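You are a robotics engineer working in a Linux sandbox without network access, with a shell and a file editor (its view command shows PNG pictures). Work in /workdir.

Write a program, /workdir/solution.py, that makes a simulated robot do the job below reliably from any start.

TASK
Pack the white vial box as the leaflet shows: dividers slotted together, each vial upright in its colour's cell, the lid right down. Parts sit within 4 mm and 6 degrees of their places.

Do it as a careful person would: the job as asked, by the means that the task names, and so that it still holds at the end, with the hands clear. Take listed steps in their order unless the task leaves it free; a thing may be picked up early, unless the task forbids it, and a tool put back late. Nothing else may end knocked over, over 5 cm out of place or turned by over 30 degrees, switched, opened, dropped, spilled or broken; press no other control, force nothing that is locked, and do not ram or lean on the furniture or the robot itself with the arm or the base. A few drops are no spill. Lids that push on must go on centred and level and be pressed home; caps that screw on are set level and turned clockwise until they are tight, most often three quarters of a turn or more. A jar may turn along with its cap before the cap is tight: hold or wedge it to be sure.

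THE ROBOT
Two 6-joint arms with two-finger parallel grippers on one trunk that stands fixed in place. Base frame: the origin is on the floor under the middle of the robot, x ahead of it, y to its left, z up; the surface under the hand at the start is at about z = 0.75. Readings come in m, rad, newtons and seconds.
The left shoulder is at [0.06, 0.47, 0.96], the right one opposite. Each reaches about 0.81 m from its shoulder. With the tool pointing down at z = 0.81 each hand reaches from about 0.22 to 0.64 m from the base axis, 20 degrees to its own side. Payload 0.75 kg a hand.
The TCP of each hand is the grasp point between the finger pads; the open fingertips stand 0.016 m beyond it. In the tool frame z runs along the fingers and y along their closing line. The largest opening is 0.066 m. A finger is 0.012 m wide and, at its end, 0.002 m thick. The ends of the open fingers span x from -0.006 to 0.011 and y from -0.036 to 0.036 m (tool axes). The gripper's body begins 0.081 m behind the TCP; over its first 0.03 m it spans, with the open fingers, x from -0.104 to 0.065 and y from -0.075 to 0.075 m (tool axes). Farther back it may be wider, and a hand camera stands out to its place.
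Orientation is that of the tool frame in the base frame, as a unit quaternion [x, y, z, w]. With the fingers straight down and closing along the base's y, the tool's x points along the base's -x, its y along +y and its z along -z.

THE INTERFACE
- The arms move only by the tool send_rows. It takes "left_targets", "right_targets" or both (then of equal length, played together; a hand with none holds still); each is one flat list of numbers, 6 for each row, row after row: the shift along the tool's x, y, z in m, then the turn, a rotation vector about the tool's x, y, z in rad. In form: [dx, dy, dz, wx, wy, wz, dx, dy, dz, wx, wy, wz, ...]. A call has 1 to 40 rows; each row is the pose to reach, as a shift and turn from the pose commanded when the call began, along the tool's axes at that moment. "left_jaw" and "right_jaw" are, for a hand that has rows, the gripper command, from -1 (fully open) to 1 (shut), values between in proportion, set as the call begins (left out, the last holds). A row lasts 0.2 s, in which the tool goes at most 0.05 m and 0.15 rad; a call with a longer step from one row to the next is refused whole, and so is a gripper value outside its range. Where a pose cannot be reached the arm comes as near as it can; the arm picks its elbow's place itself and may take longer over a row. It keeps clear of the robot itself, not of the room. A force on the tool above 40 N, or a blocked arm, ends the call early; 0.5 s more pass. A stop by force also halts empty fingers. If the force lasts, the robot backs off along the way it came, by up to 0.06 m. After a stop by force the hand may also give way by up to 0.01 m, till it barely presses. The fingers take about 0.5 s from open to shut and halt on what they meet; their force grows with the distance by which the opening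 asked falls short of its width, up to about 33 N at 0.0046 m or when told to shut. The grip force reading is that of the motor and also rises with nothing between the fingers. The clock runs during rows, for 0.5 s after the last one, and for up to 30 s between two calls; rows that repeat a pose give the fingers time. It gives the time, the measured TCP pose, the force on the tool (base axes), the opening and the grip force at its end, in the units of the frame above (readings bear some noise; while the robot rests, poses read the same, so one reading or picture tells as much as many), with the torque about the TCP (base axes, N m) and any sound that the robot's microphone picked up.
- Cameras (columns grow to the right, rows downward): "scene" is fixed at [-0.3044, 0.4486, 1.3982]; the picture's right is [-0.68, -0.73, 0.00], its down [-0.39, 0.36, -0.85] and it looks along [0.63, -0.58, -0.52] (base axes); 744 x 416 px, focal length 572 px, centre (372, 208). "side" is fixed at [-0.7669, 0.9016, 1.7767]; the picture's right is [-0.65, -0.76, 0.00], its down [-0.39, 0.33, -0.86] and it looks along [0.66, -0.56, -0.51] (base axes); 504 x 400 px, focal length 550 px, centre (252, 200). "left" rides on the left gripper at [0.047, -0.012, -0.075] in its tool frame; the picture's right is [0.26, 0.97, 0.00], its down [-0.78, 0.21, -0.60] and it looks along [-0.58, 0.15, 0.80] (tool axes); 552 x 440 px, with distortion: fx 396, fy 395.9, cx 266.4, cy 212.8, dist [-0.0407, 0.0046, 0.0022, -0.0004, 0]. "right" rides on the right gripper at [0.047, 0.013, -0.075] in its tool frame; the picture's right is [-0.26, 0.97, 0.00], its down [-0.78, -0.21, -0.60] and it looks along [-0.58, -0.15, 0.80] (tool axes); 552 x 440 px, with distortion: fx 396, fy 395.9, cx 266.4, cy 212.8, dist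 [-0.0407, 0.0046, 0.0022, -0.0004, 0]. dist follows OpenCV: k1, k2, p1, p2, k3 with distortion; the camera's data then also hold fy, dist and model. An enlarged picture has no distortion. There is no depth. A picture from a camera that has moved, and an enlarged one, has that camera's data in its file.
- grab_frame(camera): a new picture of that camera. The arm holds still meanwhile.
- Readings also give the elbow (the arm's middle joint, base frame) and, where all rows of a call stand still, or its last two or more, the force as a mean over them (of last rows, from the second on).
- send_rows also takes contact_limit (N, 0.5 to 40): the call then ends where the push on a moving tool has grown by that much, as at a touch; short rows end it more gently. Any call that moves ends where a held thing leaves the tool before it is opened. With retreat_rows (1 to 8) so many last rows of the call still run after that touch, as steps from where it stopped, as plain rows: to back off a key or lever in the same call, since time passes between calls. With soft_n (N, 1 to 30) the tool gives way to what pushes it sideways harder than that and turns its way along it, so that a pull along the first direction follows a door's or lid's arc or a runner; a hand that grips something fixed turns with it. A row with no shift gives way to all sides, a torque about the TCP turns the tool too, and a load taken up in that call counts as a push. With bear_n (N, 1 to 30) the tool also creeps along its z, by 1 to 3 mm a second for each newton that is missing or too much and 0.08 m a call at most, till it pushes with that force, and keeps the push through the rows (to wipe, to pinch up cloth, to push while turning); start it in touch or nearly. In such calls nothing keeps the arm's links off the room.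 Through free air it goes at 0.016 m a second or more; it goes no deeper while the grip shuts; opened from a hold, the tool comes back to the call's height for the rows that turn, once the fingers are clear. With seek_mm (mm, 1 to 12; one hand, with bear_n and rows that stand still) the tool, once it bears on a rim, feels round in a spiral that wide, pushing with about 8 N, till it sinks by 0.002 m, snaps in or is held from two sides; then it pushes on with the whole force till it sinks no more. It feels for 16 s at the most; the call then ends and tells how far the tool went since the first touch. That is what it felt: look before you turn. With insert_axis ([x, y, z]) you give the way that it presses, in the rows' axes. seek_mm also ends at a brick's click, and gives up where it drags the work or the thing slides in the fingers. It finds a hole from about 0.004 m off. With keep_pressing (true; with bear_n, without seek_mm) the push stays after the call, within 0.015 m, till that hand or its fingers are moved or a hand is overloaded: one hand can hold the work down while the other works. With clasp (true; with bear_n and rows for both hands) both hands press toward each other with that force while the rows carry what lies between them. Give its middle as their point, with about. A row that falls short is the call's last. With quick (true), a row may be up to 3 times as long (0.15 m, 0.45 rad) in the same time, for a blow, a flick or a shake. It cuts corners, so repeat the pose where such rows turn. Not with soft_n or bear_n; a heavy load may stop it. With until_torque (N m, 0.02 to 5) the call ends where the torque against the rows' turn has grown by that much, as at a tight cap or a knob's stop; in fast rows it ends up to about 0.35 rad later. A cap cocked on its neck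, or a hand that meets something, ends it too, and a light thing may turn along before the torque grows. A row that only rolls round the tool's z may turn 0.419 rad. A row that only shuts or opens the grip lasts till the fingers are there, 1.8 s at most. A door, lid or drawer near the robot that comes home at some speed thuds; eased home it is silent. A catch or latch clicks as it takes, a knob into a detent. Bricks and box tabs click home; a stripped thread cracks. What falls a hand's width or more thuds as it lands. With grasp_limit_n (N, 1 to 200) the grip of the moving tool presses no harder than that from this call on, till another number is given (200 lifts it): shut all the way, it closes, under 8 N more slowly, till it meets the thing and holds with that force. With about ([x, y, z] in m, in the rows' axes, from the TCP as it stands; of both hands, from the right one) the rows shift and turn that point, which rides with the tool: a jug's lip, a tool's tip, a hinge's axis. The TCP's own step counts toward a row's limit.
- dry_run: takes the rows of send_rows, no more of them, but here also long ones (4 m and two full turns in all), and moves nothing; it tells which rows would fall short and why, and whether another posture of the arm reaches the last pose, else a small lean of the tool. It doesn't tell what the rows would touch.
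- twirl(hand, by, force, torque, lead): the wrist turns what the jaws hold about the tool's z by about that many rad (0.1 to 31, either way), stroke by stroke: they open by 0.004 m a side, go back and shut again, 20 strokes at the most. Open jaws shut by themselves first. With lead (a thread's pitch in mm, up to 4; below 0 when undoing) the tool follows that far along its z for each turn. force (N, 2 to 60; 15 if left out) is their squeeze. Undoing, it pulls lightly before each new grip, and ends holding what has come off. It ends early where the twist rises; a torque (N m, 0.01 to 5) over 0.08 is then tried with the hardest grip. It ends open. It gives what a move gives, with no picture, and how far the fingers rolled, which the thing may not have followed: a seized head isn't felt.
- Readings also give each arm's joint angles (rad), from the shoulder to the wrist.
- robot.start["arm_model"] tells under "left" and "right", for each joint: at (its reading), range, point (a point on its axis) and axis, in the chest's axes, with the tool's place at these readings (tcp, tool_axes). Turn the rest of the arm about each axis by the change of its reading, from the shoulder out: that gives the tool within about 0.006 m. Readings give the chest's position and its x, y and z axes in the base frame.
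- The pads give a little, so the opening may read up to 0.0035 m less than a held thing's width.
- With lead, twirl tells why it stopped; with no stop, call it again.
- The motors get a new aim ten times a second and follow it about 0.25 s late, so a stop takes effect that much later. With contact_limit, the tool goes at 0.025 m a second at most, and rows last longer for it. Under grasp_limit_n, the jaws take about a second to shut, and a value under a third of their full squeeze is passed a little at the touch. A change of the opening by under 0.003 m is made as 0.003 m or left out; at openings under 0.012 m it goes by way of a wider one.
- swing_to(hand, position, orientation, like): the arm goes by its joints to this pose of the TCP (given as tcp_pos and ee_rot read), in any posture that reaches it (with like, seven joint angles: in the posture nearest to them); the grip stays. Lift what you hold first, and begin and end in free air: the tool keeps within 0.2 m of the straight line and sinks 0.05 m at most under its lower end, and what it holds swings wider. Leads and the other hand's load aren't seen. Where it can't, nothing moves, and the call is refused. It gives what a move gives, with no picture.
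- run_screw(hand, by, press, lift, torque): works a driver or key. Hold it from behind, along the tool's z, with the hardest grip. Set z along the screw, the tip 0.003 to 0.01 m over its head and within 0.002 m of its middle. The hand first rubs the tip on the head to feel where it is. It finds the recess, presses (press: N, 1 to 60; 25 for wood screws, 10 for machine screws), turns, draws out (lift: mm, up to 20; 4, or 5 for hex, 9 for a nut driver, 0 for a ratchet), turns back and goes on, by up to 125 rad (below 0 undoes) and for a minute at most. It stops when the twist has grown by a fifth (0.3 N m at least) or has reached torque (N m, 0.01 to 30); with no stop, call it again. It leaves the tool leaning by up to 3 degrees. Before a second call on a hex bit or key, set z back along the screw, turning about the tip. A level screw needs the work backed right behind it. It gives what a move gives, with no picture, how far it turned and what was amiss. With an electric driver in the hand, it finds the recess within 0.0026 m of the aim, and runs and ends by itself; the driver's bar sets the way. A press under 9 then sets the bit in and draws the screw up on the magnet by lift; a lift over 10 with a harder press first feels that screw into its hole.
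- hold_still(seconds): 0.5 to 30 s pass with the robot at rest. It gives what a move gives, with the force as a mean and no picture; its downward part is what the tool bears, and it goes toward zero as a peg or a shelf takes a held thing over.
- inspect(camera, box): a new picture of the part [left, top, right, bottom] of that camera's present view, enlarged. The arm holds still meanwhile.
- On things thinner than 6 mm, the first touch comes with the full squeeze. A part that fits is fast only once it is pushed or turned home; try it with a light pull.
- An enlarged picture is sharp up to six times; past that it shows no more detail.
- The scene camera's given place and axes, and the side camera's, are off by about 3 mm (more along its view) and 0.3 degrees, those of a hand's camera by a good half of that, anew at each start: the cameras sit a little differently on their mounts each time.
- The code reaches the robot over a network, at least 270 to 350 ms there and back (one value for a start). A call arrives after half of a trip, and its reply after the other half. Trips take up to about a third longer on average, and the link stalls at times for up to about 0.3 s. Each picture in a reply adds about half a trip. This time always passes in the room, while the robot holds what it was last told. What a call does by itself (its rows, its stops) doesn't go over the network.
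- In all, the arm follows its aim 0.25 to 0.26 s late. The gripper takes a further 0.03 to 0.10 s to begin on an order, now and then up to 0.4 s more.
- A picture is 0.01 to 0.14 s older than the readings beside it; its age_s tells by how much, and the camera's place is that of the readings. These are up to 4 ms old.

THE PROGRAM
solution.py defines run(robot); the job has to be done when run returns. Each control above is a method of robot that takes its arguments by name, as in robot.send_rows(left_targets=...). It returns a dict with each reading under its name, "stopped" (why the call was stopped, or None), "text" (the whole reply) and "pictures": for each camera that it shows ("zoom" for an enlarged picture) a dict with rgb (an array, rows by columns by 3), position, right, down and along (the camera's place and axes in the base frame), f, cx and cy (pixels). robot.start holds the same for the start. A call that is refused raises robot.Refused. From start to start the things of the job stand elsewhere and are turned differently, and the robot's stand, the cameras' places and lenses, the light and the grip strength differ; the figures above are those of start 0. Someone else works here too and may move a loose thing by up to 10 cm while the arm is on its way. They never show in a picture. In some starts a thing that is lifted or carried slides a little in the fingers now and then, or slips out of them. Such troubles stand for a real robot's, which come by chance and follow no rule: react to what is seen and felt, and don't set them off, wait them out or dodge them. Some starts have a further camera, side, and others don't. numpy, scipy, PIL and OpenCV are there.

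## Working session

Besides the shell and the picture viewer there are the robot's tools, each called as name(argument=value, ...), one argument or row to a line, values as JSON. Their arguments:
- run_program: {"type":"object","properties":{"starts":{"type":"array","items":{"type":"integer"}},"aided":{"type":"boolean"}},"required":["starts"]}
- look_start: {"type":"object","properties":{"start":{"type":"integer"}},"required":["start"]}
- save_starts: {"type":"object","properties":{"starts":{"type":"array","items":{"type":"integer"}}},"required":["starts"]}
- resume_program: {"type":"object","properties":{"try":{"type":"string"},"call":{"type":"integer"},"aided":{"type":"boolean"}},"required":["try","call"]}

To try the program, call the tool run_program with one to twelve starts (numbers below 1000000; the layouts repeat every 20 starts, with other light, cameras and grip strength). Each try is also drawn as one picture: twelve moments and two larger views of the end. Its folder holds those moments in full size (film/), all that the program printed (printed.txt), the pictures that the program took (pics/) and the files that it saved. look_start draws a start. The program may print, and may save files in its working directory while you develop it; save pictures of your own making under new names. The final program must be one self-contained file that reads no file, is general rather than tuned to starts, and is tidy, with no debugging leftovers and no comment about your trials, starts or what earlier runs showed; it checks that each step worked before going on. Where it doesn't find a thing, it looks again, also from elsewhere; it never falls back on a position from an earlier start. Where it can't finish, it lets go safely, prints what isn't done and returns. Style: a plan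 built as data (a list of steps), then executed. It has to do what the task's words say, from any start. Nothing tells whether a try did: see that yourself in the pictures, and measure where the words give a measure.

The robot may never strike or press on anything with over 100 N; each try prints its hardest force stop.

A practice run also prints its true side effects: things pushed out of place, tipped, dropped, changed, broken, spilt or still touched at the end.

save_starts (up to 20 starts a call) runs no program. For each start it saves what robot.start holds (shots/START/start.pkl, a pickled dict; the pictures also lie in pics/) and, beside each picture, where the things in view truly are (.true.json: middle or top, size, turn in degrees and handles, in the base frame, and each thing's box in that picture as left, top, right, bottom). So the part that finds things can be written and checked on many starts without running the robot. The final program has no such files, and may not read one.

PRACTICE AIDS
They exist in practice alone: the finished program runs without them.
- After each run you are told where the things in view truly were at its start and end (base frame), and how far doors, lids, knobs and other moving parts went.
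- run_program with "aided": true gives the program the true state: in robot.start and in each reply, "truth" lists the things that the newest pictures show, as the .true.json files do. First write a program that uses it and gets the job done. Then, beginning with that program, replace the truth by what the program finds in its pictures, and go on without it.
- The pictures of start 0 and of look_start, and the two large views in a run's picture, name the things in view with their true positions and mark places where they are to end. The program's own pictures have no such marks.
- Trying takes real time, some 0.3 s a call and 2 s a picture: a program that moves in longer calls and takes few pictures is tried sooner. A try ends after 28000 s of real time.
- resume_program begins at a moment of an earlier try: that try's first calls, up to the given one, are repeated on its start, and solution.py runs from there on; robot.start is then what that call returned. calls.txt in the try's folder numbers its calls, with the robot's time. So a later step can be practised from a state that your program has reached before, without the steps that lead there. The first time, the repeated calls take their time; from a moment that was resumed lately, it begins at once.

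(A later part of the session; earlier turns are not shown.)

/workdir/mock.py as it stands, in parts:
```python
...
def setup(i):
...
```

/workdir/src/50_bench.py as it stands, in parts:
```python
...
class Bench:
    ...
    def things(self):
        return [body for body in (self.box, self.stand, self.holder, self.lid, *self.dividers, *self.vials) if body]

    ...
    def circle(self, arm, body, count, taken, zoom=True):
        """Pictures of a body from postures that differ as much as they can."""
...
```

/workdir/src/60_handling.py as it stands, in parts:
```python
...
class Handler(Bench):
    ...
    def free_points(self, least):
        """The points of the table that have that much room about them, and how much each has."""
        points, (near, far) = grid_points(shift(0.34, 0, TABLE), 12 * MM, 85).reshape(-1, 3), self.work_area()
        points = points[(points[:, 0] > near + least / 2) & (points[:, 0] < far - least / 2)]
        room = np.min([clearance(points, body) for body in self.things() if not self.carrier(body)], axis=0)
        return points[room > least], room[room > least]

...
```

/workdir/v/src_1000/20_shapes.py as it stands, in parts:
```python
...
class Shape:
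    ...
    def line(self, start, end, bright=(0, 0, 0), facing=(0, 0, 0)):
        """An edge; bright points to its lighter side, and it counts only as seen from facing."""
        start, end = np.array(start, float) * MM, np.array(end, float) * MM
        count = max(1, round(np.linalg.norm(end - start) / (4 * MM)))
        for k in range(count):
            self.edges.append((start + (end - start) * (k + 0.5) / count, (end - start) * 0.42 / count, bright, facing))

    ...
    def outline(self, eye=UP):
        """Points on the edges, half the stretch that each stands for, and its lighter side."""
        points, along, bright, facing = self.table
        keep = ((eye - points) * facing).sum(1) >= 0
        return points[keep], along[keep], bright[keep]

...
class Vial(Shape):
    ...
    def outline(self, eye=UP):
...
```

```bash
cd /workdir && cat src/50_bench.py src/35_finding.py
```

```text
# ---------------------------------------------------------------- what stands where

SURVEY = (("left", 0.34, 0, 18), ("right", -0.06, -20, 12), ("right", -0.2, 10, 15), ("right", -0.34, 0, 18),
          ("right", -0.45, 20, 15), ("left", 0.06, 20, 16), ("left", 0.15, -20, 12), ("left", 0.24, 0, 15))


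def best_of(candidates, least, enough):
    """The best of some scored candidates; the search ends at one that is good enough."""
    best = None
    for score, candidate in candidates:
        if score > least:
            least, best = score, candidate
        if least > enough:
            break
    return best


def clearance(points, body):
    """How far points lie beside a body."""
    local = apply(inv(levelled(body.world())), points)[..., :2]
    return np.linalg.norm(np.maximum(np.abs(local) - body.shape.span[1, :2], 0), axis=-1)


class Bench:
    """The arms, the things on the bench as they were last seen, and the ways of finding them."""

    def __init__(self, robot):
        self.left, self.right = self.arms = Arm(robot, "left"), Arm(robot, "right")
        self.calibration = Calibration(self.arms)
        self.box = self.stand = self.holder = self.lid = None
        self.dividers, self.vials, self.astray = [], [], []
        self.views, self.surveys = [], 0

    def things(self):
        return [body for body in (self.box, self.stand, self.holder, self.lid, *self.dividers, *self.vials) if body]

    def around(self, body):
        return [other for other in self.things() if np.linalg.norm(other.middle() - body.middle()) < 0.2]

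    def on(self, parent):
        return [body for body in self.things() if body.parent is parent]

    def load(self, arm):
        return next(iter(self.on(arm.hand)), None)

    def carrier(self, body):
        return next((arm for arm in self.arms if body.parent is arm.hand), None)

    # getting about

    def other(self, arm):
        return self.right if arm is self.left else self.left

    def rise(self, arm):
        """Straight up until the hand and its load pass over everything."""
        lowest = min(apply(body.world(), body.shape.vertices)[:, 2].min() for body in (arm.hand, *self.on(arm.hand)))
        if lowest < OVERHEAD - 6 * MM:
            arm.move(shift(z=OVERHEAD - lowest) @ arm.place, pace=0.02)

    def travel(self, arm, goal, gap=None):
        self.withdraw(self.other(arm))
        self.cross(arm, goal, gap)

    def cross(self, arm, goal, gap=None):
        self.rise(arm)
        if not arm.synced:
            arm.swing(arm.joints + arm.offset)
        arm.move(goal, gap=gap)

    def withdraw(self, arm):
        """Takes a hand out of the middle, to its own side."""
        side = np.sign(arm.shoulder[1])
        if arm.place[1, 3] * side < 0.3:
            goals = [shift(0.3, 0.34 * side, CRUISE) @ turn(z=yaw * DEG) @ DOWN for yaw in range(0, 360, 15)]
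            self.cross(arm, min(goals, key=arm.effort), None if self.load(arm) else arm.OPEN)

    def view_from(self, arm, joints, points=None, margin=30):
        """A picture from a posture, or None where the hand is full or cannot get there."""
        if joints is None or self.load(arm):
            return None
        if arm.forward(joints)[0][1, 3] * np.sign(arm.shoulder[1]) < 0.3:
            self.withdraw(self.other(arm))
        self.rise(arm)
        try:
            arm.swing(joints)
        except Trouble:
            return None
        if arm.gap < arm.OPEN - 3 * MM:
            arm.grip(arm.OPEN)
        return arm.look(points, margin)

    def survey(self):
        """Pictures of the whole bench; each further survey takes them from other places."""
        views, near, aside = [], self.surveys % 3, self.surveys % 2
        self.surveys += 1
        for side, y, yaw, pitch in SURVEY:
            arm = getattr(self, side)
            goal = (shift(0.25 + 0.045 * near, y + 0.05 * np.sign(y) * aside, 1.12 - 0.025 * near)
                    @ turn(z=yaw * (1 - 2 * aside) * DEG) @ turn(y=(pitch - 4 * near) * DEG) @ DOWN)
            views.append(self.view_from(arm, arm.solve(goal)))
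        return [view for view in views if view]

    def circle(self, arm, body, count, taken, zoom=True):
        """Pictures of a body from postures that differ as much as they can."""
        postures = arm.vantages(body.middle())
        for _ in range(min(count, len(postures))):
            taken.append(max(postures, key=lambda joints: min(
                np.linalg.norm((joints - other) * (1, 1, 1, 1, 1, 0.4)) for other in taken or [arm.joints])))
            view = self.view_from(arm, taken[-1], body.corners() if zoom else None, 40)
            if view:
                yield view

    def search(self, find, last=None):
        """Tries the pictures at hand, then new ones of the last known place, then a new survey."""
        if self.views and find(self, [view.arm.rebase(view) for view in self.views]):
            return
        if last is not None:
            arm = min(self.arms, key=lambda arm: (bool(self.load(arm)), np.linalg.norm(arm.shoulder - last.middle())))
            if find(self, list(self.circle(arm, last, 3, [], zoom=False))):
                return
        self.views = self.survey()
        if not find(self, self.views):
            raise Trouble(f"{last or 'it'} does not show in the pictures")

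    def miss(self, body):
        self.astray.append(body)
        raise Trouble(f"{body} is not where it was")

    def find_astray(self):
        """Looks for the things that have been moved or have got out of the fingers."""
        finders = {BOX: Bench.find_box, LID: Bench.find_lid, VIAL: Bench.find_vials, LYING: Bench.find_vials}
        while self.astray:
            body, self.views = self.astray[0], []
            self.vials = [vial for vial in self.vials if vial is not body]
            self.search(finders.get(body.shape, Bench.find_holder), body)
            self.astray.remove(body)

    # finding

    def calibrate(self, arm, landmarks):
        """Whether the landmarks, each with a number of views, were seen well enough to calibrate the arm."""
        taken, before = [], dict(self.calibration.sightings)
        for landmark, count in landmarks:
            for view in self.circle(arm, landmark, count, taken):
                self.calibration.add(view, landmark)
        self.calibration.polish()
        if self.calibration.count(arm, landmarks[0][0]) >= landmarks[0][1] - 1:
            return True
        self.calibration.sightings = before
        self.calibration.solve()
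        return False

    def calibrate_right(self, views):
        """Finds the box, and calibrates the right arm on it."""
        views = sorted(views, key=lambda view: view.arm is not self.right)
        box = best_of(((evidence(body) + 0.3 * min(1, sum(label_showing([view], body, side) for side in (1, -1))), body)
                       for view in views for body in matches(BOX, view, spread(4, 10, 3, 3), 2)), 0.52, 0.72)
        if box is None or not self.calibrate(self.right, [(box, 4)]):
            return False
        views = [view.arm.rebase(view) for view in (*self.calibration.sightings, *views) if view.arm is self.right]
        if label_showing(views, box, 1) > label_showing(views, box, -1):
            self.calibration.turn_round(box)
        self.box = box
        return True

    def calibrate_left(self, views):
        """Finds the stand, and calibrates the left arm on it and on the box."""
        stand = best_of(((evidence(body) + 0.08 * count, body) for view in views if view.arm is self.left
                         for body, count in stands(view)), 0.75, np.inf)
        if stand is None or not self.calibrate(self.left, [(stand, 3), (self.box, 1)]):
            return False
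        self.stand = stand
        return True

    def find_box(self, views):
        def candidates():
            for view in views:
                for guess in rectangles(view, BOX, 2):
                    box = Body(BOX, guess @ turn(z=np.pi * (np.cos(heading(guess) - heading(self.box.world())) < 0)))
                    inside = [Body(body.shape, body.place, box) for body in self.on(self.box)]
                    fit(views, {box: spread(3, 0.5, 0.2, 2)}, inside, tries=24)
                    yield evidence(box, *inside), box
        found = best_of(candidates(), 0.48, 0.6)
        if found:
            self.box.place = found.place
        return found

    def find_holder(self, views):
        def candidates():
            for view in sorted(views, key=lambda view: abs(view.world()[1, 3] + 0.3)):
                for guess, flip in itertools.product(rectangles(view, HOLDER, 2), (0, np.pi)):
                    holder = Body(HOLDER, guess @ turn(z=flip))
                    cards = [Body(LONG if half > 20 else SHORT, shift(x * MM, y * MM, HOLDER.TOP * MM), holder)
                             for x, y, half in HOLDER.SEATS]
                    fit(views, {holder: spread(3, 0.5, 0.2, 2)}, cards, tries=16)
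                    yield evidence(holder, *sorted(cards, key=evidence)[taken:]), (holder, cards)
        taken = sum(card.parent is not self.holder for card in self.dividers)
        found = best_of(candidates(), 0.47, 0.55)
        if found and self.holder:
            self.holder.place = found[0].place
        elif found:
            self.holder, self.dividers = found
        return found

    def find_lid(self, views):
        def guesses():
            for height in (BOX.SHOULDER, BOX.SHOULDER + 10, BOX.TOP) if self.lid else ():
                yield self.box.place @ shift(z=height * MM)
            for view in sorted(views, key=lambda view: abs(view.world()[1, 3] + 0.3)):
                yield from (guess @ shift(z=4 * MM) for guess in rectangles(view, LID, 3)
                            if clearance(guess[:3, 3], self.box) > 20 * MM)

        def candidates():
            for lid in (Body(LID, guess) for guess in guesses()):
                fit(views, {lid: spread(3, 3, 4, 2)}, tries=24)
                yield evidence(lid) + 0.3 * print_showing(views, lid), lid
        found = best_of(candidates(), 0.55, 0.8)
        self.lid = found or self.lid
        return found

    def find_vials(self, views):
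        """Adds the vials that are not known yet, and tells whether there are two of each colour now."""
        def lying(colour):
            for view in views:
                for vial in (Body(LYING, place, colour=name) for name, place in lying_vials(view) if name == colour):
                    others = self.around(vial)
                    if not any(hidden(vial.middle()[None], view.world()[:3, 3], body, 3 * MM)[0] for body in others):
                        fit([view], {vial: LYING_DOUBT}, hiding=others, tries=24)
                        yield evidence(vial), vial

        def wanting():
            return [colour for colour in HUES if sum(vial.colour == colour for vial in self.vials) < 2]

        for colour, point in itertools.chain.from_iterable(map(caps, views)):
            if all(np.linalg.norm(vial.middle()[:2] - point[:2]) > 16 * MM for vial in self.vials):
                in_stand = (np.abs(apply(inv(self.stand.place), point)[:2]) < np.array(STAND.HALF) * MM).all()
                self.vials.append(Body(VIAL, shift(*point[:2], TABLE + STAND.FLOOR * MM * in_stand), colour=colour))
        for colour in wanting() * 2:
            if colour in wanting():
                self.vials += filter(None, [best_of(lying(colour), 0.3, 0.5)])
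        return not wanting()


# ---------------------------------------------------------------- first guesses at where things are

HUES = {"red": 0, "yellow": 48, "green": 135, "blue": 220}
LYING_DOUBT = spread(4, 1, (0, 1), 4)


def on_bench(points):
    return (points[..., 0] > 0.17) & (points[..., 0] < 0.62) & (np.abs(points[..., 1]) < 0.6)


def hue_of(colour):
    red, green, blue = np.moveaxis(np.asarray(colour), -1, 0)
    return np.arctan2(np.sqrt(3) * (green - blue), 2 * red - green - blue)


def saturation(colour):
    return (colour.max(-1) - colour.min(-1)) / (colour.max(-1) + 0.12)


def colour_name(colour):
    return min(HUES, key=lambda name: abs(wrap(hue_of(colour) - HUES[name] * DEG)))


def grid_points(frame, pitch, count):
    line = (np.arange(count) - (count - 1) / 2) * pitch
    return apply(frame, np.stack([*np.meshgrid(line, line), np.zeros((count, count))], -1))


def peaks(score, floor, apart):
    """Rows and columns of the local maxima above a floor."""
    return zip(*np.nonzero((score > floor) & (score >= cv2.dilate(score, np.ones((apart, apart), np.uint8)))))


def sides(view, frame, pitch, size, half):
    """For each point of the frame's plane, how well the sides of a rectangle about it lie on clean edges."""
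    tone, clear = (view.flatten(image, frame, pitch, size) for image in (view.tone, view.clear))
    slopes = [cv2.Sobel(tone, -1, 1 - axis, axis, ksize=1) for axis in (0, 1)]
    total, reach = 0, [round(length * MM / pitch) for length in half]
    for axis, stretch in ((0, np.array((0, 1))), (1, np.array((1, 0)))):
        power = cv2.transform(cv2.blur(slopes[axis], 1 + 8 * stretch) ** 2, np.ones((1, 3)) / 3)
        clutter = cv2.transform(cv2.blur(slopes[1 - axis] ** 2, 1 + 8 * stretch), np.ones((1, 3)) / 3)
        strength = np.where(clear > 0.99, power / (power + 6 * clutter + 0.05 ** 2), 0.2).astype(np.float32)
        strength = cv2.dilate(strength, np.ones(1 + 2 * stretch, np.uint8))
        side = np.sqrt(cv2.blur(strength, 1 + 2 * reach[1 - axis] * stretch).clip(0))
        total = total + np.roll(side, reach[axis], 1 - axis) + np.roll(side, -reach[axis], 1 - axis)
    total[:reach[1]] = total[-reach[1]:] = total[:, :reach[0]] = total[:, -reach[0]:] = 0
    return total


def rectangles(view, shape, count, near=None):
    """Upright poses of the shape at which its level rectangles best meet the picture's edges."""
    pitch, size, yaws = 2 * MM, 280, np.arange(0, 180, 4) * DEG
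    middle = view.on_plane(view.size * (0.5, 0.33), TABLE)
    if near is not None:
        size, yaws, middle = max(shape.HALF) + 60, heading(near) + np.arange(-9, 10, 3) * DEG, near[:3, 3]
    found = []
    for yaw in yaws:
        frame = shift(*middle[:2], TABLE) @ turn(z=yaw)
        score = sum(sides(view, frame @ shift(z=z * MM), pitch, size, half) for *half, z in shape.FRAMES)
        for row, column in peaks(score, score.max() * 0.8, 9):
            found.append((score[row, column], frame @ shift(*(np.array([column, row]) - (size - 1) / 2) * pitch)))
    places = [place for _, place in sorted(found, key=lambda item: -item[0]) if on_bench(place[:3, 3])]
    return distinct(places)[:count]


def distinct(places):
    kept = []
    for place in places[:200]:
        if not any(np.linalg.norm((place - other)[:2, 3]) < 8 * MM
                   and abs(wrap(heading(place) - heading(other), np.pi)) < 9 * DEG for other in kept):
            kept.append(place)
    return kept


def caps(view, height=TABLE + 0.08):
    """The colour and place of each cap that shows: a coloured ring round a white disc."""
    pitch, size = 1 * MM, 700
    frame = shift(*view.on_plane(view.size * (0.5, 0.33), height))
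    colour = view.flatten(view.colour * view.clear[..., None], frame, pitch, size)
    vivid = cv2.GaussianBlur(saturation(colour), (0, 0), 1)
    around = np.rint([(7 * np.sin(angle), 7 * np.cos(angle)) for angle in np.arange(10) * np.pi / 5]).astype(int)
    score = np.min([np.roll(vivid, offset, (0, 1)) for offset in around], 0) - vivid
    points = grid_points(frame, pitch, size)
    score = cv2.GaussianBlur(score, (0, 0), 1) * on_bench(points) * (colour.min(2) > 0.45)
    return [(colour_name(colour[tuple((at + around).T % size)].mean(0)), points[at])
            for at in peaks(score, 0.1, 15)]


def lying_vials(view):
    """The colour and pose of each vial that seems to lie on the table: a label and a cap between dark glass."""
    pitch, size, found = 2 * MM, 350, []
    frame = shift(*view.on_plane(view.size * (0.5, 0.33), TABLE + Vial.RADIUS * MM))
    colour = view.flatten(view.colour * view.clear[..., None], frame, pitch, size)
    points, vivid = grid_points(frame, pitch, size), np.ptp(colour, axis=2) > 0.19
    glass = ~vivid & (colour.max(2) < 0.55) & colour.any(2)
    for name, hue in HUES.items():
        own = vivid & (np.abs(wrap(hue_of(colour) - hue * DEG)) < 24 * DEG)
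        parts = ((own, (-15, -8, 0, 7, 13), (-6, 0, 6)), (glass, (-35, -30, -24, 21, 24), (-6, 6)),
                 (own, (35,), (-4, 0, 4)), (~own, (-12, 0, 12), (-18, 18)))
        at = np.argwhere(own & on_bench(points))
        for yaw in np.arange(0, 360, 8) * DEG if len(at) else ():
            shares = []
            for image, xs, ys in parts:
                steps = apply(turn(z=yaw), list(itertools.product(xs, ys, [0])))[:, 1::-1] * MM / pitch
                shares.append(image[tuple((at[:, None] + np.rint(steps).astype(int)).T % size)].mean(0))
            score = shares[0] * np.prod(0.3 + 0.7 * np.array(shares[1:]), axis=0)
            found += [(score[k], name, shift(*points[tuple(at[k])][:2], TABLE) @ turn(z=yaw))
                      for k in np.flatnonzero(score > 0.45)]
    kept = []
    for _, name, place in sorted(found, key=lambda item: -item[0]):
        if all(np.linalg.norm((place - other)[:3, 3]) > 20 * MM for _, other in kept):
            kept.append((name, place))
    return kept


def colours_at(view, body, points):
    """The colours that the view shows at those of a body's points that the fingers leave free."""
    pixels = view.pixels(apply(body.world(), points))[None]
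    return view.sample(view.colour, pixels)[view.sample(view.clear, pixels) * view.inside(pixels) > 0.99]


def label_showing(views, box, side=-1):
    """How much of the orange label the views show on one long side of the box; 1 for a whole one."""
    points = np.array(list(itertools.product(range(-36, 37, 8), (31 * side,), (9, 17, 25)))) * MM
    colours = [colours_at(view, box, points) for view in views
               if apply(inv(box.world()), view.world()[:3, 3])[1] * side > 0.05]
    orange = [(np.abs(hue_of(seen) - 24 * DEG) < 14 * DEG) & (saturation(seen) > 0.4) for seen in colours]
    return sum(part.sum() for part in orange) / len(points)


def print_showing(views, lid):
    """In what share of the views that show it the lid's top is blank at its margin and printed in the middle."""
    margin = np.array([(x, y, LID.TOP) for x in range(-52, 53, 8) for y in (-25, 25)]) * MM
    middle = np.array([(x, y, LID.TOP) for x in range(-34, 35, 1) for y in range(-12, 13, 2)]) * MM
    votes = []
    for view in views:
        blank, inked = (colours_at(view, lid, points).mean(1) for points in (margin, middle))
        if len(blank) > len(margin) / 2 and len(inked):
            white = np.median(blank)
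            votes.append(white > 0.6 and np.percentile(blank, 8) > 0.88 * white
                         and np.percentile(inked, 3) < 0.9 * np.median(inked) and np.median(inked) > 0.9 * white)
    return sum(votes) / max(len(votes), 1)


def matches(shape, view, doubt, count=3, near=None):
    """Bodies of that shape fitted to a view from the likely places; with near, only from those about there."""
    bodies = [Body(shape, guess) for guess in rectangles(view, shape, count, near)]
    for body in bodies:
        fit([view], {body: doubt}, tries=32)
    return bodies


def stands(view):
    """Stands fitted to a view from the poses that put the most caps over holes, each with that count."""
    points = np.array([point for _, point in caps(view)]).reshape(-1, 3)
    guesses = {}
    for (a, b), hole in itertools.product(itertools.combinations(points, 2), STAND.HOLES):
        if abs(np.linalg.norm(b - a) - 0.05) < 0.006:
            place = shift(*a[:2], TABLE) @ turn(z=np.arctan2(*(b - a)[1::-1])) @ shift(*-hole)
            misses = np.linalg.norm(apply(inv(place), points)[:, None, :2] - STAND.HOLES, axis=2).min(1)
            guesses[tuple(np.rint(place[:2, 3] / 0.01))] = (np.clip(1.5 - misses / 0.01, 0, 1).sum(), place)
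    found = [(Body(STAND, place), count) for count, place in sorted(guesses.values(), key=lambda g: -g[0])[:4]]
    for body, _ in found:
        fit([view], {body: spread(4, 10, 3, 3)}, tries=32)
    return found
```

```bash
cd /workdir && cat mock.py && ls shots/19 shots/19/pics && cat dbg.py && grep -n "TRUNK\|OVERHEAD =\|CRUISE" src/10_geometry.py src/20_shapes.py
```

```text
# ideal robot, no vision: checks planning on the 20 layouts. usage: mock.py [-v] layouts
from rep import *
import time
G['Arm'].SAG=np.zeros(6); G['Arm'].FRICTION=np.zeros(6)
G['Arm'].find_mount=lambda s,g:g
V='-v' in sys.argv
_gl=G['Arm'].glide
G['Arm'].glide=lambda s,g,p,slack=None:_gl(s,g,p)
class Mock:
    Refused=RuntimeError
    def __init__(s,i): s.start=pickle.load(open(f'/workdir/shots/{i}/start.pkl','rb')); s.calls=0; s.worst={}; s.notes=[]
    def reply(s,side,p,gap):
        a=getattr(s.P,side); q=a.refine(p,a.joints) if not hasattr(s,'q') else s.q
        if hasattr(s,'q'): del s.q
        assert q is not None; s.calls+=1
        return {'stopped':None,'text':'',side+'_ft_force':(0,0,0),side+'_finger_gap':gap,side+'_tcp_pos':p[:3,3],side+'_ee_rot':Rotation.from_matrix(p[:3,:3]).as_quat(),side+'_joint angles':np.insert(q,2,0)}
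    def swing_to(s,hand,position,orientation,like):
        s.q=np.array(like)[Arm.MOTORS]; return s.reply(hand,pose(position,Rotation.from_quat(orientation).as_matrix()),getattr(s.P,hand).gap)
    def send_rows(s,**k):
        side='left' if 'left_targets' in k else 'right'; a=getattr(s.P,side); rows=np.reshape(k[side+'_targets'],(-1,6)); gap=a.gap; q=a.joints
        if side+'_jaw' in k:
            gap=(1-k[side+'_jaw'])/2*.066
            if gap==0 and 'grasp_limit_n' in k: gap=GRIPS[s.target.shape].width*MM
        h=hand_shape(round(gap,4)); others=[(b,b.outline()) for b in s.P.things() if not s.P.carrier(b)]
        for r in rows:
            p=a.aim@from_step(r); q=a.refine(p,q)
            low=apply(p,h.vertices)[:,2].min()-TABLE
            if low<3*MM: s.notes.append(f'table {low*1000:.0f}')
            for b,o in others:
                d=h.distance(apply(inv(p),o))/MM
                if d<0.5 and b is not s.target: s.worst[(s.step,str(b))]=min(d,s.worst.get((s.step,str(b)),9))
        s.q=q; return s.reply(side,a.aim@from_step(rows[-1]),gap)
def good(*b,**k): pass
G['fit']=good
def setup(i):
    r=Mock(i); P=r.P=Packer(r); T=truth(i)
    P.box,P.stand,P.holder,P.lid=(Body(sh,T[n]) for sh,n in ((BOX,'box'),(STAND,'stand'),(HOLDER,'holder'),(LID,'lid')))
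    P.dividers=[Body(LONG if h>20 else SHORT,shift(x*MM,y*MM,.005),P.holder) for x,y,h in HOLDER.SEATS]
    P.vials=[Body(VIAL,shift(*c[:2],c[2]-.039),colour=n) if c[2]>.78 else Body(LYING,shift(*c[:2],.75)@turn(z=8*DEG),colour=n) for n,c in T['vials']]
    for a in P.arms: a.swing(a.joints); P.withdraw(a) if a is P.left else 0
    P.observe=P.sight_vial=P.fit_load=P.picture=good; P.circle=lambda *a:[0]; P.lid.hits=P.lid.samples=np.ones(3)*99
    r.target=None; g=P.grasp
    def grasp(arm,body,tools=None):
        r.target=body; g(arm,body,tools); r.log.append(f'{arm.side[0]}{lean(arm.place@DOWN)/DEG:.0f}')
        if V: print('   grasp',arm.side,body,(body.world()[:3,3]*1000).round(),'lean',round(lean(arm.place@DOWN)/DEG),'q',arm.joints)
    br=P.bring
    def bring(arm,*a):
        x=br(arm,*a); c=P.clearness(arm,arm.place)
        if c<20: r.log.append(f'(see {c})')
        return x
    P.bring=bring
    P.grasp=grasp; return r,P
if __name__=='__main__':
  for i in [int(a) for a in sys.argv[1:] if a!='-v']:
    r,P=setup(i); t=time.time(); out=[]; b0=P.box.place.copy()
    for name,action,args in make_plan()[5:]:
        r.step=name; r.log=[]
        if V: print(name)
        try: action(P,*args)
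        except Trouble as e: out.append(f'FAIL {name}: {e}'); break
        out.append('>'.join(r.log))
    print(i,f'{time.time()-t:.0f}s',r.calls,'box',((P.box.place-b0)[:2,3]*1000).round(),' '.join(out),{k:round(v,1) for k,v in r.worst.items()},set(r.notes) or '',flush=True)
shots/19:
pics
start.pkl

shots/19/pics:
000_left.json
000_left.png
000_left.true.json
000_right.json
000_right.png
000_right.true.json
000_scene.json
000_scene.png
000_scene.true.json
000_side.json
000_side.png
000_side.true.json
# ---- development only: logs and overlays
import pickle, time, traceback
np.set_printoptions(precision=1, suppress=True, linewidth=200)
_LOG = open('log.txt', 'w'); _S = np.diag(spread(1, 1, 1, 1)); _N = [0]; _T = {'t': 0, 'calls': 0, 'packer': None, 'quiet': 0, 'pics': 0}
def log(*a): print(f"[{_T['calls']:3d} {_T['t']:5.0f}]", *a, file=_LOG, flush=True)
_NAMES = {BOX: 'box', HOLDER: 'holder', STAND: 'stand', LID: 'lid', VIAL: 'vial', LONG: 'long', SHORT: 'short', LYING: 'lying'}
def _draw(view, probes):
    if not hasattr(view, '_im'):
        _N[0] += 1; view._n = _N[0]
        view._im = np.clip(view.rgb[..., ::-1] * 170. / np.percentile(view.rgb, 90), 0, 255).astype(np.uint8).copy()
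        self = _T['packer']
        state = [(_NAMES[b.shape], b.world(), b.colour, 'hand' if self.carrier(b) else _NAMES.get(b.parent and b.parent.shape), None) for b in self.things()]
        view._state = dict(state=state, hand=view.hand.place, mount=view.mount, gap=view.arm.gap, f=view.f, centre=view.centre, call=_T['calls'])
        pickle.dump(view._state, open(f'o{view._n:02d}.pkl', 'wb'))
    for p in probes:
        if p.view is view:
            for u, h in zip(p.pixels * 16, p.hits):
                cv2.circle(view._im, (int(u[0]), int(u[1])), 22, (0, 255, 0) if h > .4 else (0, 0, 255), -1, cv2.LINE_AA, 4)
    cv2.imwrite(f'o{view._n:02d}.jpg', view._im)
_fit = fit
def fit(views, doubts, *a, **k):
    before = {b: b.place.copy() for b in doubts}
    if _T['quiet'] or not _T['packer']: return _fit(views, doubts, *a, **k)
    _draw(views[0], [])
    probes = _fit(views, doubts, *a, **k); _draw(views[0], probes)
    for b in doubts:
        held = _T['packer'].carrier(b)
        log(f'  o{views[0]._n:02d}', views[0].arm.side[0], _NAMES[b.shape], 'HELD' * bool(held), to_step(inv(before[b]) @ b.place) / _S, f'ev {evidence(b):.2f} weak {weakest(b):.2f} n', b.samples.round().astype(int))
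    return probes
_search = Bench.search
def _s(self, find, last=None):
    _T['quiet'] += 1; log('SEARCH', find.__name__)
    try: _search(self, find, last)
    finally: _T['quiet'] -= 1
    if last or find.__name__ == 'find_vials':
        for b in self.things(): log('    ', _NAMES[b.shape], b.colour, (b.world()[:3, 3] * 1000), round(heading(b.world()) / DEG), round(evidence(b), 2))
Bench.search = _s
_glide = Arm.glide
def glide(self, goal, point=(0, 0, 0), *a, **k):
    m = _glide(self, goal, point, *a, **k)
    log('  glide z', round(apply(self.place, point)[2] * 1000 - 750, 1), 'miss', m / MM, 'rot', to_step(inv(self.place) @ goal)[3:] / DEG, 'F', np.array(_T['last'][self.side + '_ft_force'])); return m
Arm.glide = glide
_grip = Arm.grip
def grip(self, gap, *a, **k):
    _grip(self, gap, *a, **k); log('  grip', self.side[0], round(gap * 1000, 1), '->', round(self.gap * 1000, 2), _T['last'][self.side + '_grasp_force'])
Arm.grip = grip
_move = Arm.move
def move(self, *goals, **k):
    _move(self, *goals, **k); log('  move', self.side[0], (goals[-1][:3, 3] * 1000).round(), 'lean', round(lean(goals[-1] @ DOWN) / DEG), 'miss', (goals[-1] - self.place)[:3, 3] / MM, to_step(inv(self.place) @ goals[-1])[3:] / DEG, 'gap', round(self.gap * 1000, 2))
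Arm.move = move
_cs = Packer.check_seat
def check_seat(self, body, seat):
    log('SEAT', _NAMES[body.shape], (body.place - seat)[:3, 3] / MM, 'lean', round(lean(body.place) / DEG, 1), f'ev {evidence(body):.2f}'); _cs(self, body, seat)
Packer.check_seat = check_seat
class _Spy:
    def __init__(s, r): s.r = r; s.start = r.start; s.Refused = r.Refused
    def __getattr__(s, n):
        def call(**k):
            r = getattr(s.r, n)(**k); _T['calls'] += 1; _T['t'] = r.get('time_s', _T['t'])
            if 'left_ft_force' in r: _T['last'] = r
            if r.get('stopped'): log('STOPPED', r['stopped'])
            for line in r['text'].splitlines():
                if any(w in line.lower() for w in ('sound', 'click', 'thud', 'heard')): log('SOUND', line[:200])
            return r
        return call
_run = run; _print = print
def print(*a, **k):
    if 'file' not in k: log('PRINT', *a)
    _print(*a, **k)
_co = carry_out
def carry_out(packer, name, *a):
    _T['packer'] = packer; log('====', name); return _co(packer, name, *a)
def run(robot):
    try: _run(_Spy(robot))
    except Exception: log('CRASH', traceback.format_exc()); raise
    log('cpu', time.process_time())
src/10_geometry.py:17:OVERHEAD = TABLE + 0.1     # what is this high passes over all the things of the job
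src/10_geometry.py:18:CRUISE = TABLE + 0.2       # height of a hand that looks about or waits
src/10_geometry.py:19:TRUNK = 0.2, 0.865         # the hands keep ahead of this x or above this z, off the robot's platform
```

```bash
cd /workdir && cat src/10_geometry.py src/20_shapes.py
```

```text
import dataclasses
import functools
import itertools

import cv2
import numpy as np
from scipy.linalg import block_diag
from scipy.ndimage import gaussian_filter1d
from scipy.optimize import least_squares
from scipy.spatial import ConvexHull
from scipy.spatial.transform import Rotation

MM = 0.001
DEG = np.pi / 180
UP = np.array([0.0, 0.0, 1.0])
TABLE = 0.75
OVERHEAD = TABLE + 0.1     # what is this high passes over all the things of the job
CRUISE = TABLE + 0.2       # height of a hand that looks about or waits
TRUNK = 0.2, 0.865         # the hands keep ahead of this x or above this z, off the robot's platform


# ---------------------------------------------------------------- poses (4 x 4 matrices)

def pose(position=(0, 0, 0), axes=np.eye(3)):
    matrix = np.eye(4)
    matrix[:3, :3], matrix[:3, 3] = axes, position
    return matrix


def shift(x=0.0, y=0.0, z=0.0):
    return pose((x, y, z))


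def turn(x=0.0, y=0.0, z=0.0):
    return pose(axes=Rotation.from_rotvec((x, y, z)).as_matrix())


def inv(matrix):
    return pose(-matrix[:3, :3].T @ matrix[:3, 3], matrix[:3, :3].T)


def from_step(step):
    return shift(*step[:3]) @ turn(*step[3:])


def to_step(matrix):
    return np.r_[matrix[:3, 3], Rotation.from_matrix(matrix[:3, :3]).as_rotvec()]


def apply(matrix, points):
    return np.asarray(points) @ matrix[:3, :3].T + matrix[:3, 3]


def unit(vectors):
    vectors = np.asarray(vectors, float)
    return vectors / np.maximum(np.linalg.norm(vectors, axis=-1, keepdims=True), 1e-12)


def square_up(axes):
    left, _, right = np.linalg.svd(axes)
    return left @ right


def heading(matrix):
    return np.arctan2(matrix[1, 0], matrix[0, 0])


def lean(matrix):
    return np.arccos(np.clip(matrix[2, 2], -1, 1))


def levelled(matrix, height=TABLE):
    return shift(*matrix[:2, 3], height) @ turn(z=heading(matrix))


def wrap(angle, period=2 * np.pi):
    return (angle + period / 2) % period - period / 2


def spread(xy=0.0, z=0.0, tilt=0.0, yaw=0.0):
    """Doubt about a pose along and about its own axes, given in mm and degrees."""
    return np.diag(np.r_[np.broadcast_to(xy, 2) * MM, z * MM, np.broadcast_to(tilt, 2) * DEG, yaw * DEG])


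def pivoted(doubt, point):
    """The same doubt with its turns about a point, not about the origin."""
    return np.vstack([doubt[:3] + np.cross(point, doubt[3:].T).T, doubt[3:]])


DOWN = pose(axes=np.diag([-1.0, 1.0, -1.0]))


# ---------------------------------------------------------------- shapes of the things

class Shape:
    """Straight edges to look for, and convex solids that hide what lies behind them. Built in mm."""

    def __init__(self):
        self.edges, self.solids, self.vertices = [], [], np.zeros((0, 3))

    def line(self, start, end, bright=(0, 0, 0), facing=(0, 0, 0)):
        """An edge; bright points to its lighter side, and it counts only as seen from facing."""
        start, end = np.array(start, float) * MM, np.array(end, float) * MM
        count = max(1, round(np.linalg.norm(end - start) / (4 * MM)))
        for k in range(count):
            self.edges.append((start + (end - start) * (k + 0.5) / count, (end - start) * 0.42 / count, bright, facing))

    def frame(self, half_x, half_y, z, outward=0, upward=0, facing=(0, 0, 0)):
        """A level rectangle of edges."""
        for nx, ny in ((1, 0), (-1, 0), (0, 1), (0, -1)):
            middle, along = np.array([nx * half_x, ny * half_y, z]), np.array([ny * half_x, nx * half_y, 0])
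            self.line(middle - along, middle + along, (nx * outward, ny * outward, upward), facing)

    def solid(self, corners):
        hull = ConvexHull(np.array(corners, float) * MM)
        self.solids.append(np.unique(hull.equations.round(7), axis=0))
        self.vertices = np.concatenate([self.vertices, hull.points])
        self.span = np.array([self.vertices.min(0), self.vertices.max(0)])
        self.corners = np.array(list(itertools.product(*self.span.T)))

    def block(self, xs, ys, zs):
        self.solid(list(itertools.product(xs, ys, zs)))

    def table(self):
        return [np.array(column, float) for column in zip(*self.edges)]

    def outline(self, eye=UP):
        """Points on the edges, half the stretch that each stands for, and its lighter side."""
        points, along, bright, facing = self.table
        keep = ((eye - points) * facing).sum(1) >= 0
        return points[keep], along[keep], bright[keep]

    def distance(self, points):
        """About how far the nearest of the points is from the solids; below zero where one is inside."""
        return min((points @ planes[:, :3].T + planes[:, 3]).max(1).min(initial=1) for planes in self.solids)


class Box(Shape):
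    """The open box. Its origin is under the middle of its floor, and its label looks along -y."""

    NAME = "box"
    INNER, NECK, OUTER = (53, 26), (55.1, 28.1), (58, 30.9)
    FLOOR, SHOULDER, TOP, HALF = 3.1, 34, 56, OUTER
    FRAMES = ((54, 27, TOP), (*OUTER, 0))

    def __init__(self):
        super().__init__()
        (ix, iy), (nx, ny), (ox, oy), top, bevel = self.INNER, self.NECK, self.OUTER, self.TOP, self.TOP - 2.05
        self.frame(ix, iy, top, outward=1)
        self.frame(ix + 0.9, iy + 0.9, top)
        self.frame(nx, ny, bevel)
        self.frame(nx, ny, self.SHOULDER, outward=1)
        self.frame(ox, oy, self.SHOULDER)
        self.frame(ox, oy, 0)
        self.frame(ix, iy, self.SHOULDER, upward=-1)
        self.frame(ix, iy, self.FLOOR)
        for a, b in itertools.product((1, -1), repeat=2):
            self.line((a * nx, b * ny, self.SHOULDER), (a * nx, b * ny, bevel))
            self.line((a * ox, b * oy, 0), (a * ox, b * oy, self.SHOULDER))
        for a, z in ((1, 27), (-1, 6.8)):
            wall = ((0, 0), (0, top), (0.9, top), (2.1, bevel), (2.1, 0))
            self.solid([(a * (ix + out), y, height) for y in (-ny, ny) for out, height in wall])
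            self.solid([(x, a * (iy + out), height) for x in (-nx, nx) for out, height in wall])
            self.block((a * ix, a * ox), (-oy, oy), (0, self.SHOULDER))
            self.block((-ox, ox), (a * iy, a * oy), (0, self.SHOULDER))
            self.line((a * 40.1, -31, 6.8), (a * 40.1, -31, 27), (a, 0, 0), (0, -1, 0))
            self.line((-40.1, -31, z), (40.1, -31, z), (0, 0, a), (0, -1, 0))


class Divider(Shape):
    """A card that stands on its origin, along x. The long one has slots up, a short one its slot down."""

    NAME = "divider"
    HEIGHT, HALF_THICK, SLOT = 50, 1.05, 1.4

    def __init__(self, half, slots_up):
        super().__init__()
        self.half = half * MM
        top, thick, slot = self.HEIGHT, self.HALF_THICK, self.SLOT
        rim = [(half, 0), (half, top - 1.5), (half - 1.5, top)]
        for x in slots_up:
            rim += [(x + slot + 2.4, top), (x + slot, top - 3), (x + slot, 24.6),
                    (x - slot, 24.6), (x - slot, top - 3), (x - slot - 2.4, top)]
        rim += [(1.5 - half, top), (-half, top - 1.5), (-half, 0)]
        if not slots_up:
            rim += [(-slot, 0), (-slot, 25.3), (slot, 25.3), (slot, 0)]
        for ((xa, za), (xb, zb)), side in itertools.product(zip(rim, rim[1:] + rim[:1]), (1, -1)):
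            upper = min(za, zb) >= top - 3
            self.line((xa, side * thick, za), (xb, side * thick, zb), (0, -side * upper, upper * 0.2))
        for (x, z), end, y in itertools.product((rim[0], *rim[:3]), (1, -1), (-0.6, 0, 0.6)):
            self.line((end * x, y - 0.4, z), (end * x, y + 0.4, z), facing=(end, 0, 0.2 * bool(z)))
        cuts, faces = [half + slot, *(slots_up or [0]), -half - slot], (-thick, thick)
        if slots_up:
            self.block((-half, half), faces, (0, 24.6))
        else:
            self.block((1.5 - half, half - 1.5), faces, (25.3, top))
        for right, left in zip(cuts, cuts[1:]):
            self.block((left + slot, right - slot), faces, (0, top - 3))
            self.block((left + slot + 2.4, right - slot - 2.4), faces, (0, top))


class Holder(Shape):
    """The plate with a pair of rails for each divider: x, y and half the rails' length."""

    NAME = "divider holder"
    SEATS = ((-20, -10, 30), (-66, -75, 15.9), (0, -75, 15.9), (66, -75, 15.9))
    HALF, TOP = (100, 110), 5
    FRAMES = ((*HALF, TOP),)

    def __init__(self):
        super().__init__()
        self.block(*((-half, half) for half in self.HALF), (0, self.TOP - 0.6))
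        self.frame(*self.HALF, self.TOP - 0.5, outward=1)
        for (x, y, half), side in itertools.product(self.SEATS, (1, -1)):
            near, far, top = y + side * 1.5, y + side * 6.4, self.TOP + 13.3
            self.block((x - half, x + half), (near, far), (self.TOP, top))
            for across, z in ((near, top), (far, top), (far, self.TOP)):
                self.line((x - half, across, z), (x + half, across, z))


class Stand(Shape):
    """The block with holes that the vials stand in."""

    NAME = "vial stand"
    HALF, TOP, FLOOR = (100, 60), 22, 4
    FRAMES = ((*HALF, TOP),)
    HOLES = np.array(list(itertools.product((-75, -25, 25, 75), (-32, 32)))) * MM

    def __init__(self):
        super().__init__()
        x, y = self.HALF
        self.block((-x, x), (-y, y), (0, self.TOP))
        self.frame(x, y, self.TOP)
        self.frame(x, y, 0)


class Lid(Shape):
    """The lid, with its origin in the middle of its open side."""

    NAME = "lid"
    HALF, TOP = (58, 30.9), 51.1
    FRAMES = ((*HALF, TOP + 4), (*HALF, 4))

    def __init__(self):
        super().__init__()
        (x, y), top = self.HALF, self.TOP
        self.block((-x, x), (-y, y), (0, top))
        self.frame(x, y, top)
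        self.frame(x, y, 0)
        self.frame(44.38, 20.38, top + 0.1, outward=1, facing=UP)
        self.frame(43.62, 19.62, top + 0.1, outward=-1, facing=UP)
        for a, b in itertools.product((1, -1), repeat=2):
            self.line((a * x, b * y, 0), (a * x, b * y, top))


class Vial(Shape):
    """A vial with its foot at a given pose. Its edges are rings, and its flanks as the eye sees them."""

    NAME = "vial"
    RADIUS, CAP, HEIGHT = 11.2, 10.25, 78
    RINGS = ((4, 78.05, -1), (9.5, 78, 0), (CAP, 77.1, 0), (CAP, 69.5, 0), (RADIUS, 55.8, 0), (RADIUS, 19.5, 0),
             (11, 1.5, 0))
    FLANKS = ((11, (5, 9, 13, 17)), (RADIUS, range(22, 55, 4)), (CAP, (72, 75)))

    def __init__(self, foot):
        super().__init__()
        self.foot = foot
        angles = np.linspace(0, 2 * np.pi, 20, endpoint=False)
        around = np.c_[np.cos(angles), np.sin(angles), 0 * angles]
        for profile in (((11, 1), (11, 60), (8, 66)), ((self.CAP, 69.5), (self.CAP, 77.1), (9.5, 78))):
            self.solid(apply(foot, np.concatenate([around * radius + UP * z for radius, z in profile]) * MM) / MM)
        for (radius, z, bright), out in itertools.product(self.RINGS, around):
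            self.edges.append(((out * radius + UP * z) * MM, np.cross(UP, out) * radius * 0.09 * MM, out * bright))

    def outline(self, eye=UP):
        eye, flanks = apply(inv(self.foot), eye), []
        for (radius, heights), side in itertools.product(self.FLANKS, (1, -1)):
            angle = np.arctan2(eye[1], eye[0]) + side * np.arccos(radius / max(radius, np.hypot(*eye[:2]) / MM))
            flanks += [(np.array([radius * np.cos(angle), radius * np.sin(angle), z]) * MM, UP * 1.5 * MM, 0 * UP)
                       for z in heights]
        points, along, bright = (np.concatenate(parts) for parts in zip(self.table, zip(*flanks)))
        return apply(self.foot, points), along @ self.foot[:3, :3].T, bright @ self.foot[:3, :3].T


class Hand(Shape):
    """The fingers at an opening and the gripper's body, in the tool frame."""

    TIP, PAD = 15.6, 3.4

    def __init__(self, gap):
        super().__init__()
        self.fingers = []
        for side in (1, -1):
            tip, middle, root = (self.section(gap / MM, side, z) for z in (self.TIP, -20, -60))
            self.solid(tip + root)
            self.fingers.append(np.array(tip + root) * MM)
            for _ in range(3):
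                self.line(tip[0], tip[1], (0, -side, 0))
            self.line(tip[0], middle[0], (-1, 0, 0))
            self.line(tip[2], middle[2], (0, side, 1))
            self.block((-30, 30), (side * (gap / MM / 2 + 3), side * (gap / MM / 2 + 42)), (-81, -43))
        self.block((-104, 30), (-75, 75), (-150, -81))
        self.block((30, 70), (-75, 75), (-150, -87))

    @classmethod
    def section(cls, gap, side, z):
        """The corners of a finger's cross-section."""
        up = (cls.TIP - z) / 35
        back, front = -1.45 - 12.3 * up, 8.25 + 7 * up
        inner, outer = side * (gap / 2 + 3.3 * up), side * (gap / 2 + 2.3 + 15.4 * up)
        return [(back, inner, z), (front, inner, z), (front, outer, z), (back, outer, z)]


BOX, HOLDER, STAND, LID = Box(), Holder(), Stand(), Lid()
LONG, SHORT = Divider(52.5, (27, 0, -27)), Divider(25.5, ())
VIAL, LYING = Vial(np.eye(4)), Vial(shift(-Vial.HEIGHT / 2 * MM, 0, Vial.RADIUS * MM) @ turn(y=np.pi / 2))
hand_shape = functools.cache(Hand)
```

View /workdir/shots/19/pics/000_scene.png

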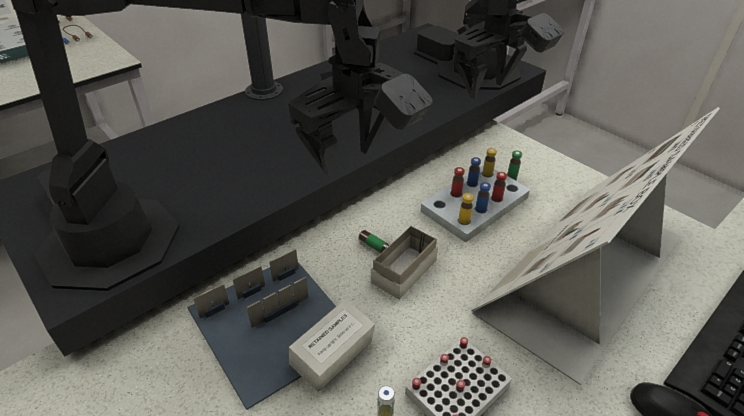

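```bash
cd /workdir && cat > v/lay.py <<'EOF'
from mock import *
for i in [int(a) for a in sys.argv[1:]]:
    r,P=setup(i)
    im=np.full((700,1200,3),255,np.uint8)
    def px(p): return (int(600-p[1]*1000),int(700-p[0]*1000))
    for b in P.things():
        for p in b.outline(): cv2.circle(im,px(p),1,(0,0,0),-1)
    for least,c in ((0.035,(200,200,255)),(0.06,(0,0,255))):
        for p in P.free_points(least)[0]: cv2.circle(im,px(p),3,c,-1)
    for x in (0.17,0.2,0.3,0.4,0.5): cv2.line(im,px((x,-.6)),px((x,.6)),(200,200,200))
    for a in P.arms: cv2.circle(im,px(a.shoulder),535,(0,200,0))
    cv2.imwrite(f'v/lay{i}.png',im)
EOF
cp v/lay.py lay.py; python3 lay.py 19 11; tail -40 runs/032_start19/log.txt
```

```text
[633  1100]   glide z 29.7 miss [ -0.8  -0.7 -13.5] rot [-0.5  0.1 -0.1] F [0.7 0.9 1. ]
[633  1100] PRINT green vial 1: the fingers came down on the green vial or on something beside it
[634  1102]   grip r 47.7 -> 47.7 0.1
[635  1104]   move r [254. -38. 867.] lean 45 miss [ -4.3  -5.4 -33.8] [-0.2  0.3  0.3] gap 47.7
[636  1108]   move r [256. -22. 866.] lean 0 miss [ -0.7  -5.8 -31.6] [-0.   0.   0.1] gap 65.5
[638  1109]   o64 r lying  [-0.3 -1.2  0.5 -0.   0.1  0.1] ev 0.46 weak 0.49 n [22 10  8]
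[639  1113]   move r [262. -21. 805.] lean 0 miss [ -2.1  -4.3 -32.2] [-0.1  0.1 -0.1] gap 39.7
[640  1116]   glide z 33.4 miss [-0.6  0.5 -0.7] rot [-0.1  0.  -0.2] F [ 0.2 -0.6  2.3]
[641  1118]   glide z 23.9 miss [ 0.1 -0.7  1.8] rot [-0.1  0.  -0.2] F [ 0.4 -0.9  1.6]
[642  1119]   glide z 15.1 miss [ 0.2 -0.9 -0.9] rot [-0.1  0.  -0.2] F [-0.1 -0.3  2.4]
[643  1120]   glide z 6.0 miss [ 0.9  0.3 -0.2] rot [-0.1  0.  -0.2] F [0.3 0.4 2.9]
[644  1122]   grip r 0 -> 20.6 32.9
[645  1124]   move r [254. -22. 796.] lean 0 miss [ -1.1  -5.1 -29. ] [ 0.2 -0.3 -0.1] gap 20.6
[646  1126]   move r [255. -17. 870.] lean 0 miss [ -2.   -5.3 -30. ] [ 0.2 -0.1  0.1] gap 20.6
[647  1127]   move r [256. -21. 870.] lean 0 miss [ -1.2  -6.3 -30.3] [-0.  -0.3  0.2] gap 20.6
[649  1128]   o65 r lying HELD [-0.5  0.   0.2 -0.  -0.3  0. ] ev 0.53 weak 0.55 n [17 20 15]
[650  1132]   move r [263. -20. 806.] lean 0 miss [ -2.6  -5.1 -31.7] [-0.2 -0.2  0. ] gap 20.6
[651  1135]   glide z 28.8 miss [0.5 0.3 0.2] rot [-0.  -0.1  0.1] F [ 1.2 -0.5  1.8]
[652  1136]   glide z 21.8 miss [-0.5  0.8  0.2] rot [-0.  -0.1  0.1] F [0.1 0.5 2.3]
[653  1138]   glide z 11.5 miss [-0.5  1.3  0.5] rot [-0.  -0.2  0.1] F [ 0.1 -2.3  1.7]
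[654  1139]   glide z 3.0 miss [0.1 2.  1. ] rot [ 0.1 -0.5  0.1] F [-0.8 -4.2  1.8]
[655  1141]   glide z 1.2 miss [ 0.1  0.6 -2.2] rot [ 0.1 -0.4 -0.1] F [-2.1 -5.5  5. ]
[656  1142]   grip r 33.4 -> 33.6 0.1
[657  1144]   move r [255. -22. 797.] lean 0 miss [ -1.4  -5.5 -29.1] [-0.  -0.2 -0.1] gap 33.6
[658  1146]   move r [257. -17. 866.] lean 1 miss [ -2.   -5.1 -29.3] [0.  0.2 0.1] gap 33.6
[659  1150]   move r [ 249. -128.  863.] lean 45 miss [ -1.8  -6.1 -34.2] [-0.1  0.2  0.7] gap 65.5
[661  1151]   o66 r lying  [ 0.4  0.1  0.  -0.  -0.3  0.4] ev 0.43 weak 0.41 n [ 6 10  9]
[662  1156]   move r [265. -32. 805.] lean 45 miss [ -2.5  -6.2 -33.3] [0.1 0.5 0.1] gap 39.7
[663  1159]   glide z 34.1 miss [-1.5  1.4  0.4] rot [-0.3  0.4  0. ] F [0.8 0.2 1.4]
[664  1160]   glide z 30.1 miss [-2.  -1.4 -2.6] rot [-0.3  0.3  0.1] F [ 0.8 -0.4  2. ]
[665  1163]   move r [265. -32. 805.] lean 45 miss [ -3.8  -6.2 -35.3] [-0.1 -0.1  0. ] gap 39.7
[666  1166]   glide z 35.1 miss [-0.  -0.7 -0.6] rot [-0.3 -0.1  0. ] F [1.6 0.9 1.4]
[667  1168]   glide z 30.6 miss [-2.4 -0.3 -3. ] rot [-0.5 -0.   0. ] F [1.1 0.2 2.6]
[668  1169]   glide z 30.4 miss [ -2.1  -0.3 -14.3] rot [-0.3  0.   0. ] F [ 0.5 -0.1  1.8]
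[668  1169] PRINT green vial 1: the fingers came down on the green vial or on something beside it
[668  1169] ==== hands clear
[669  1172]   move r [257. -36. 867.] lean 45 miss [ -6.4  -8.6 -52.6] [-0.2  0.   0.1] gap 39.7
[670  1176]   move r [ 300. -340.  950.] lean 0 miss [ -5.7 -11.  -54.1] [-0.4 -0.3 -0.3] gap 39.7
[670  1176] PRINT Not done: green vial 1, green vial 2, blue vial 1, blue vial 2, lid, hands clear
[670  1176] cpu 51.603920843Traceback (most recent call last):
  File "/workdir/lay.py", line 1, in <module>
    from mock import *
  File "/workdir/mock.py", line 2, in <module>
    from rep import *
  File "/workdir/rep.py", line 4, in <module>
    from lay import layout
  File "/workdir/lay.py", line 2, in <module>
    for i in [int(a) for a in sys.argv[1:]]:
                              ^^^
NameError: name 'sys' is not defined. Did you forget to import 'sys'?
```

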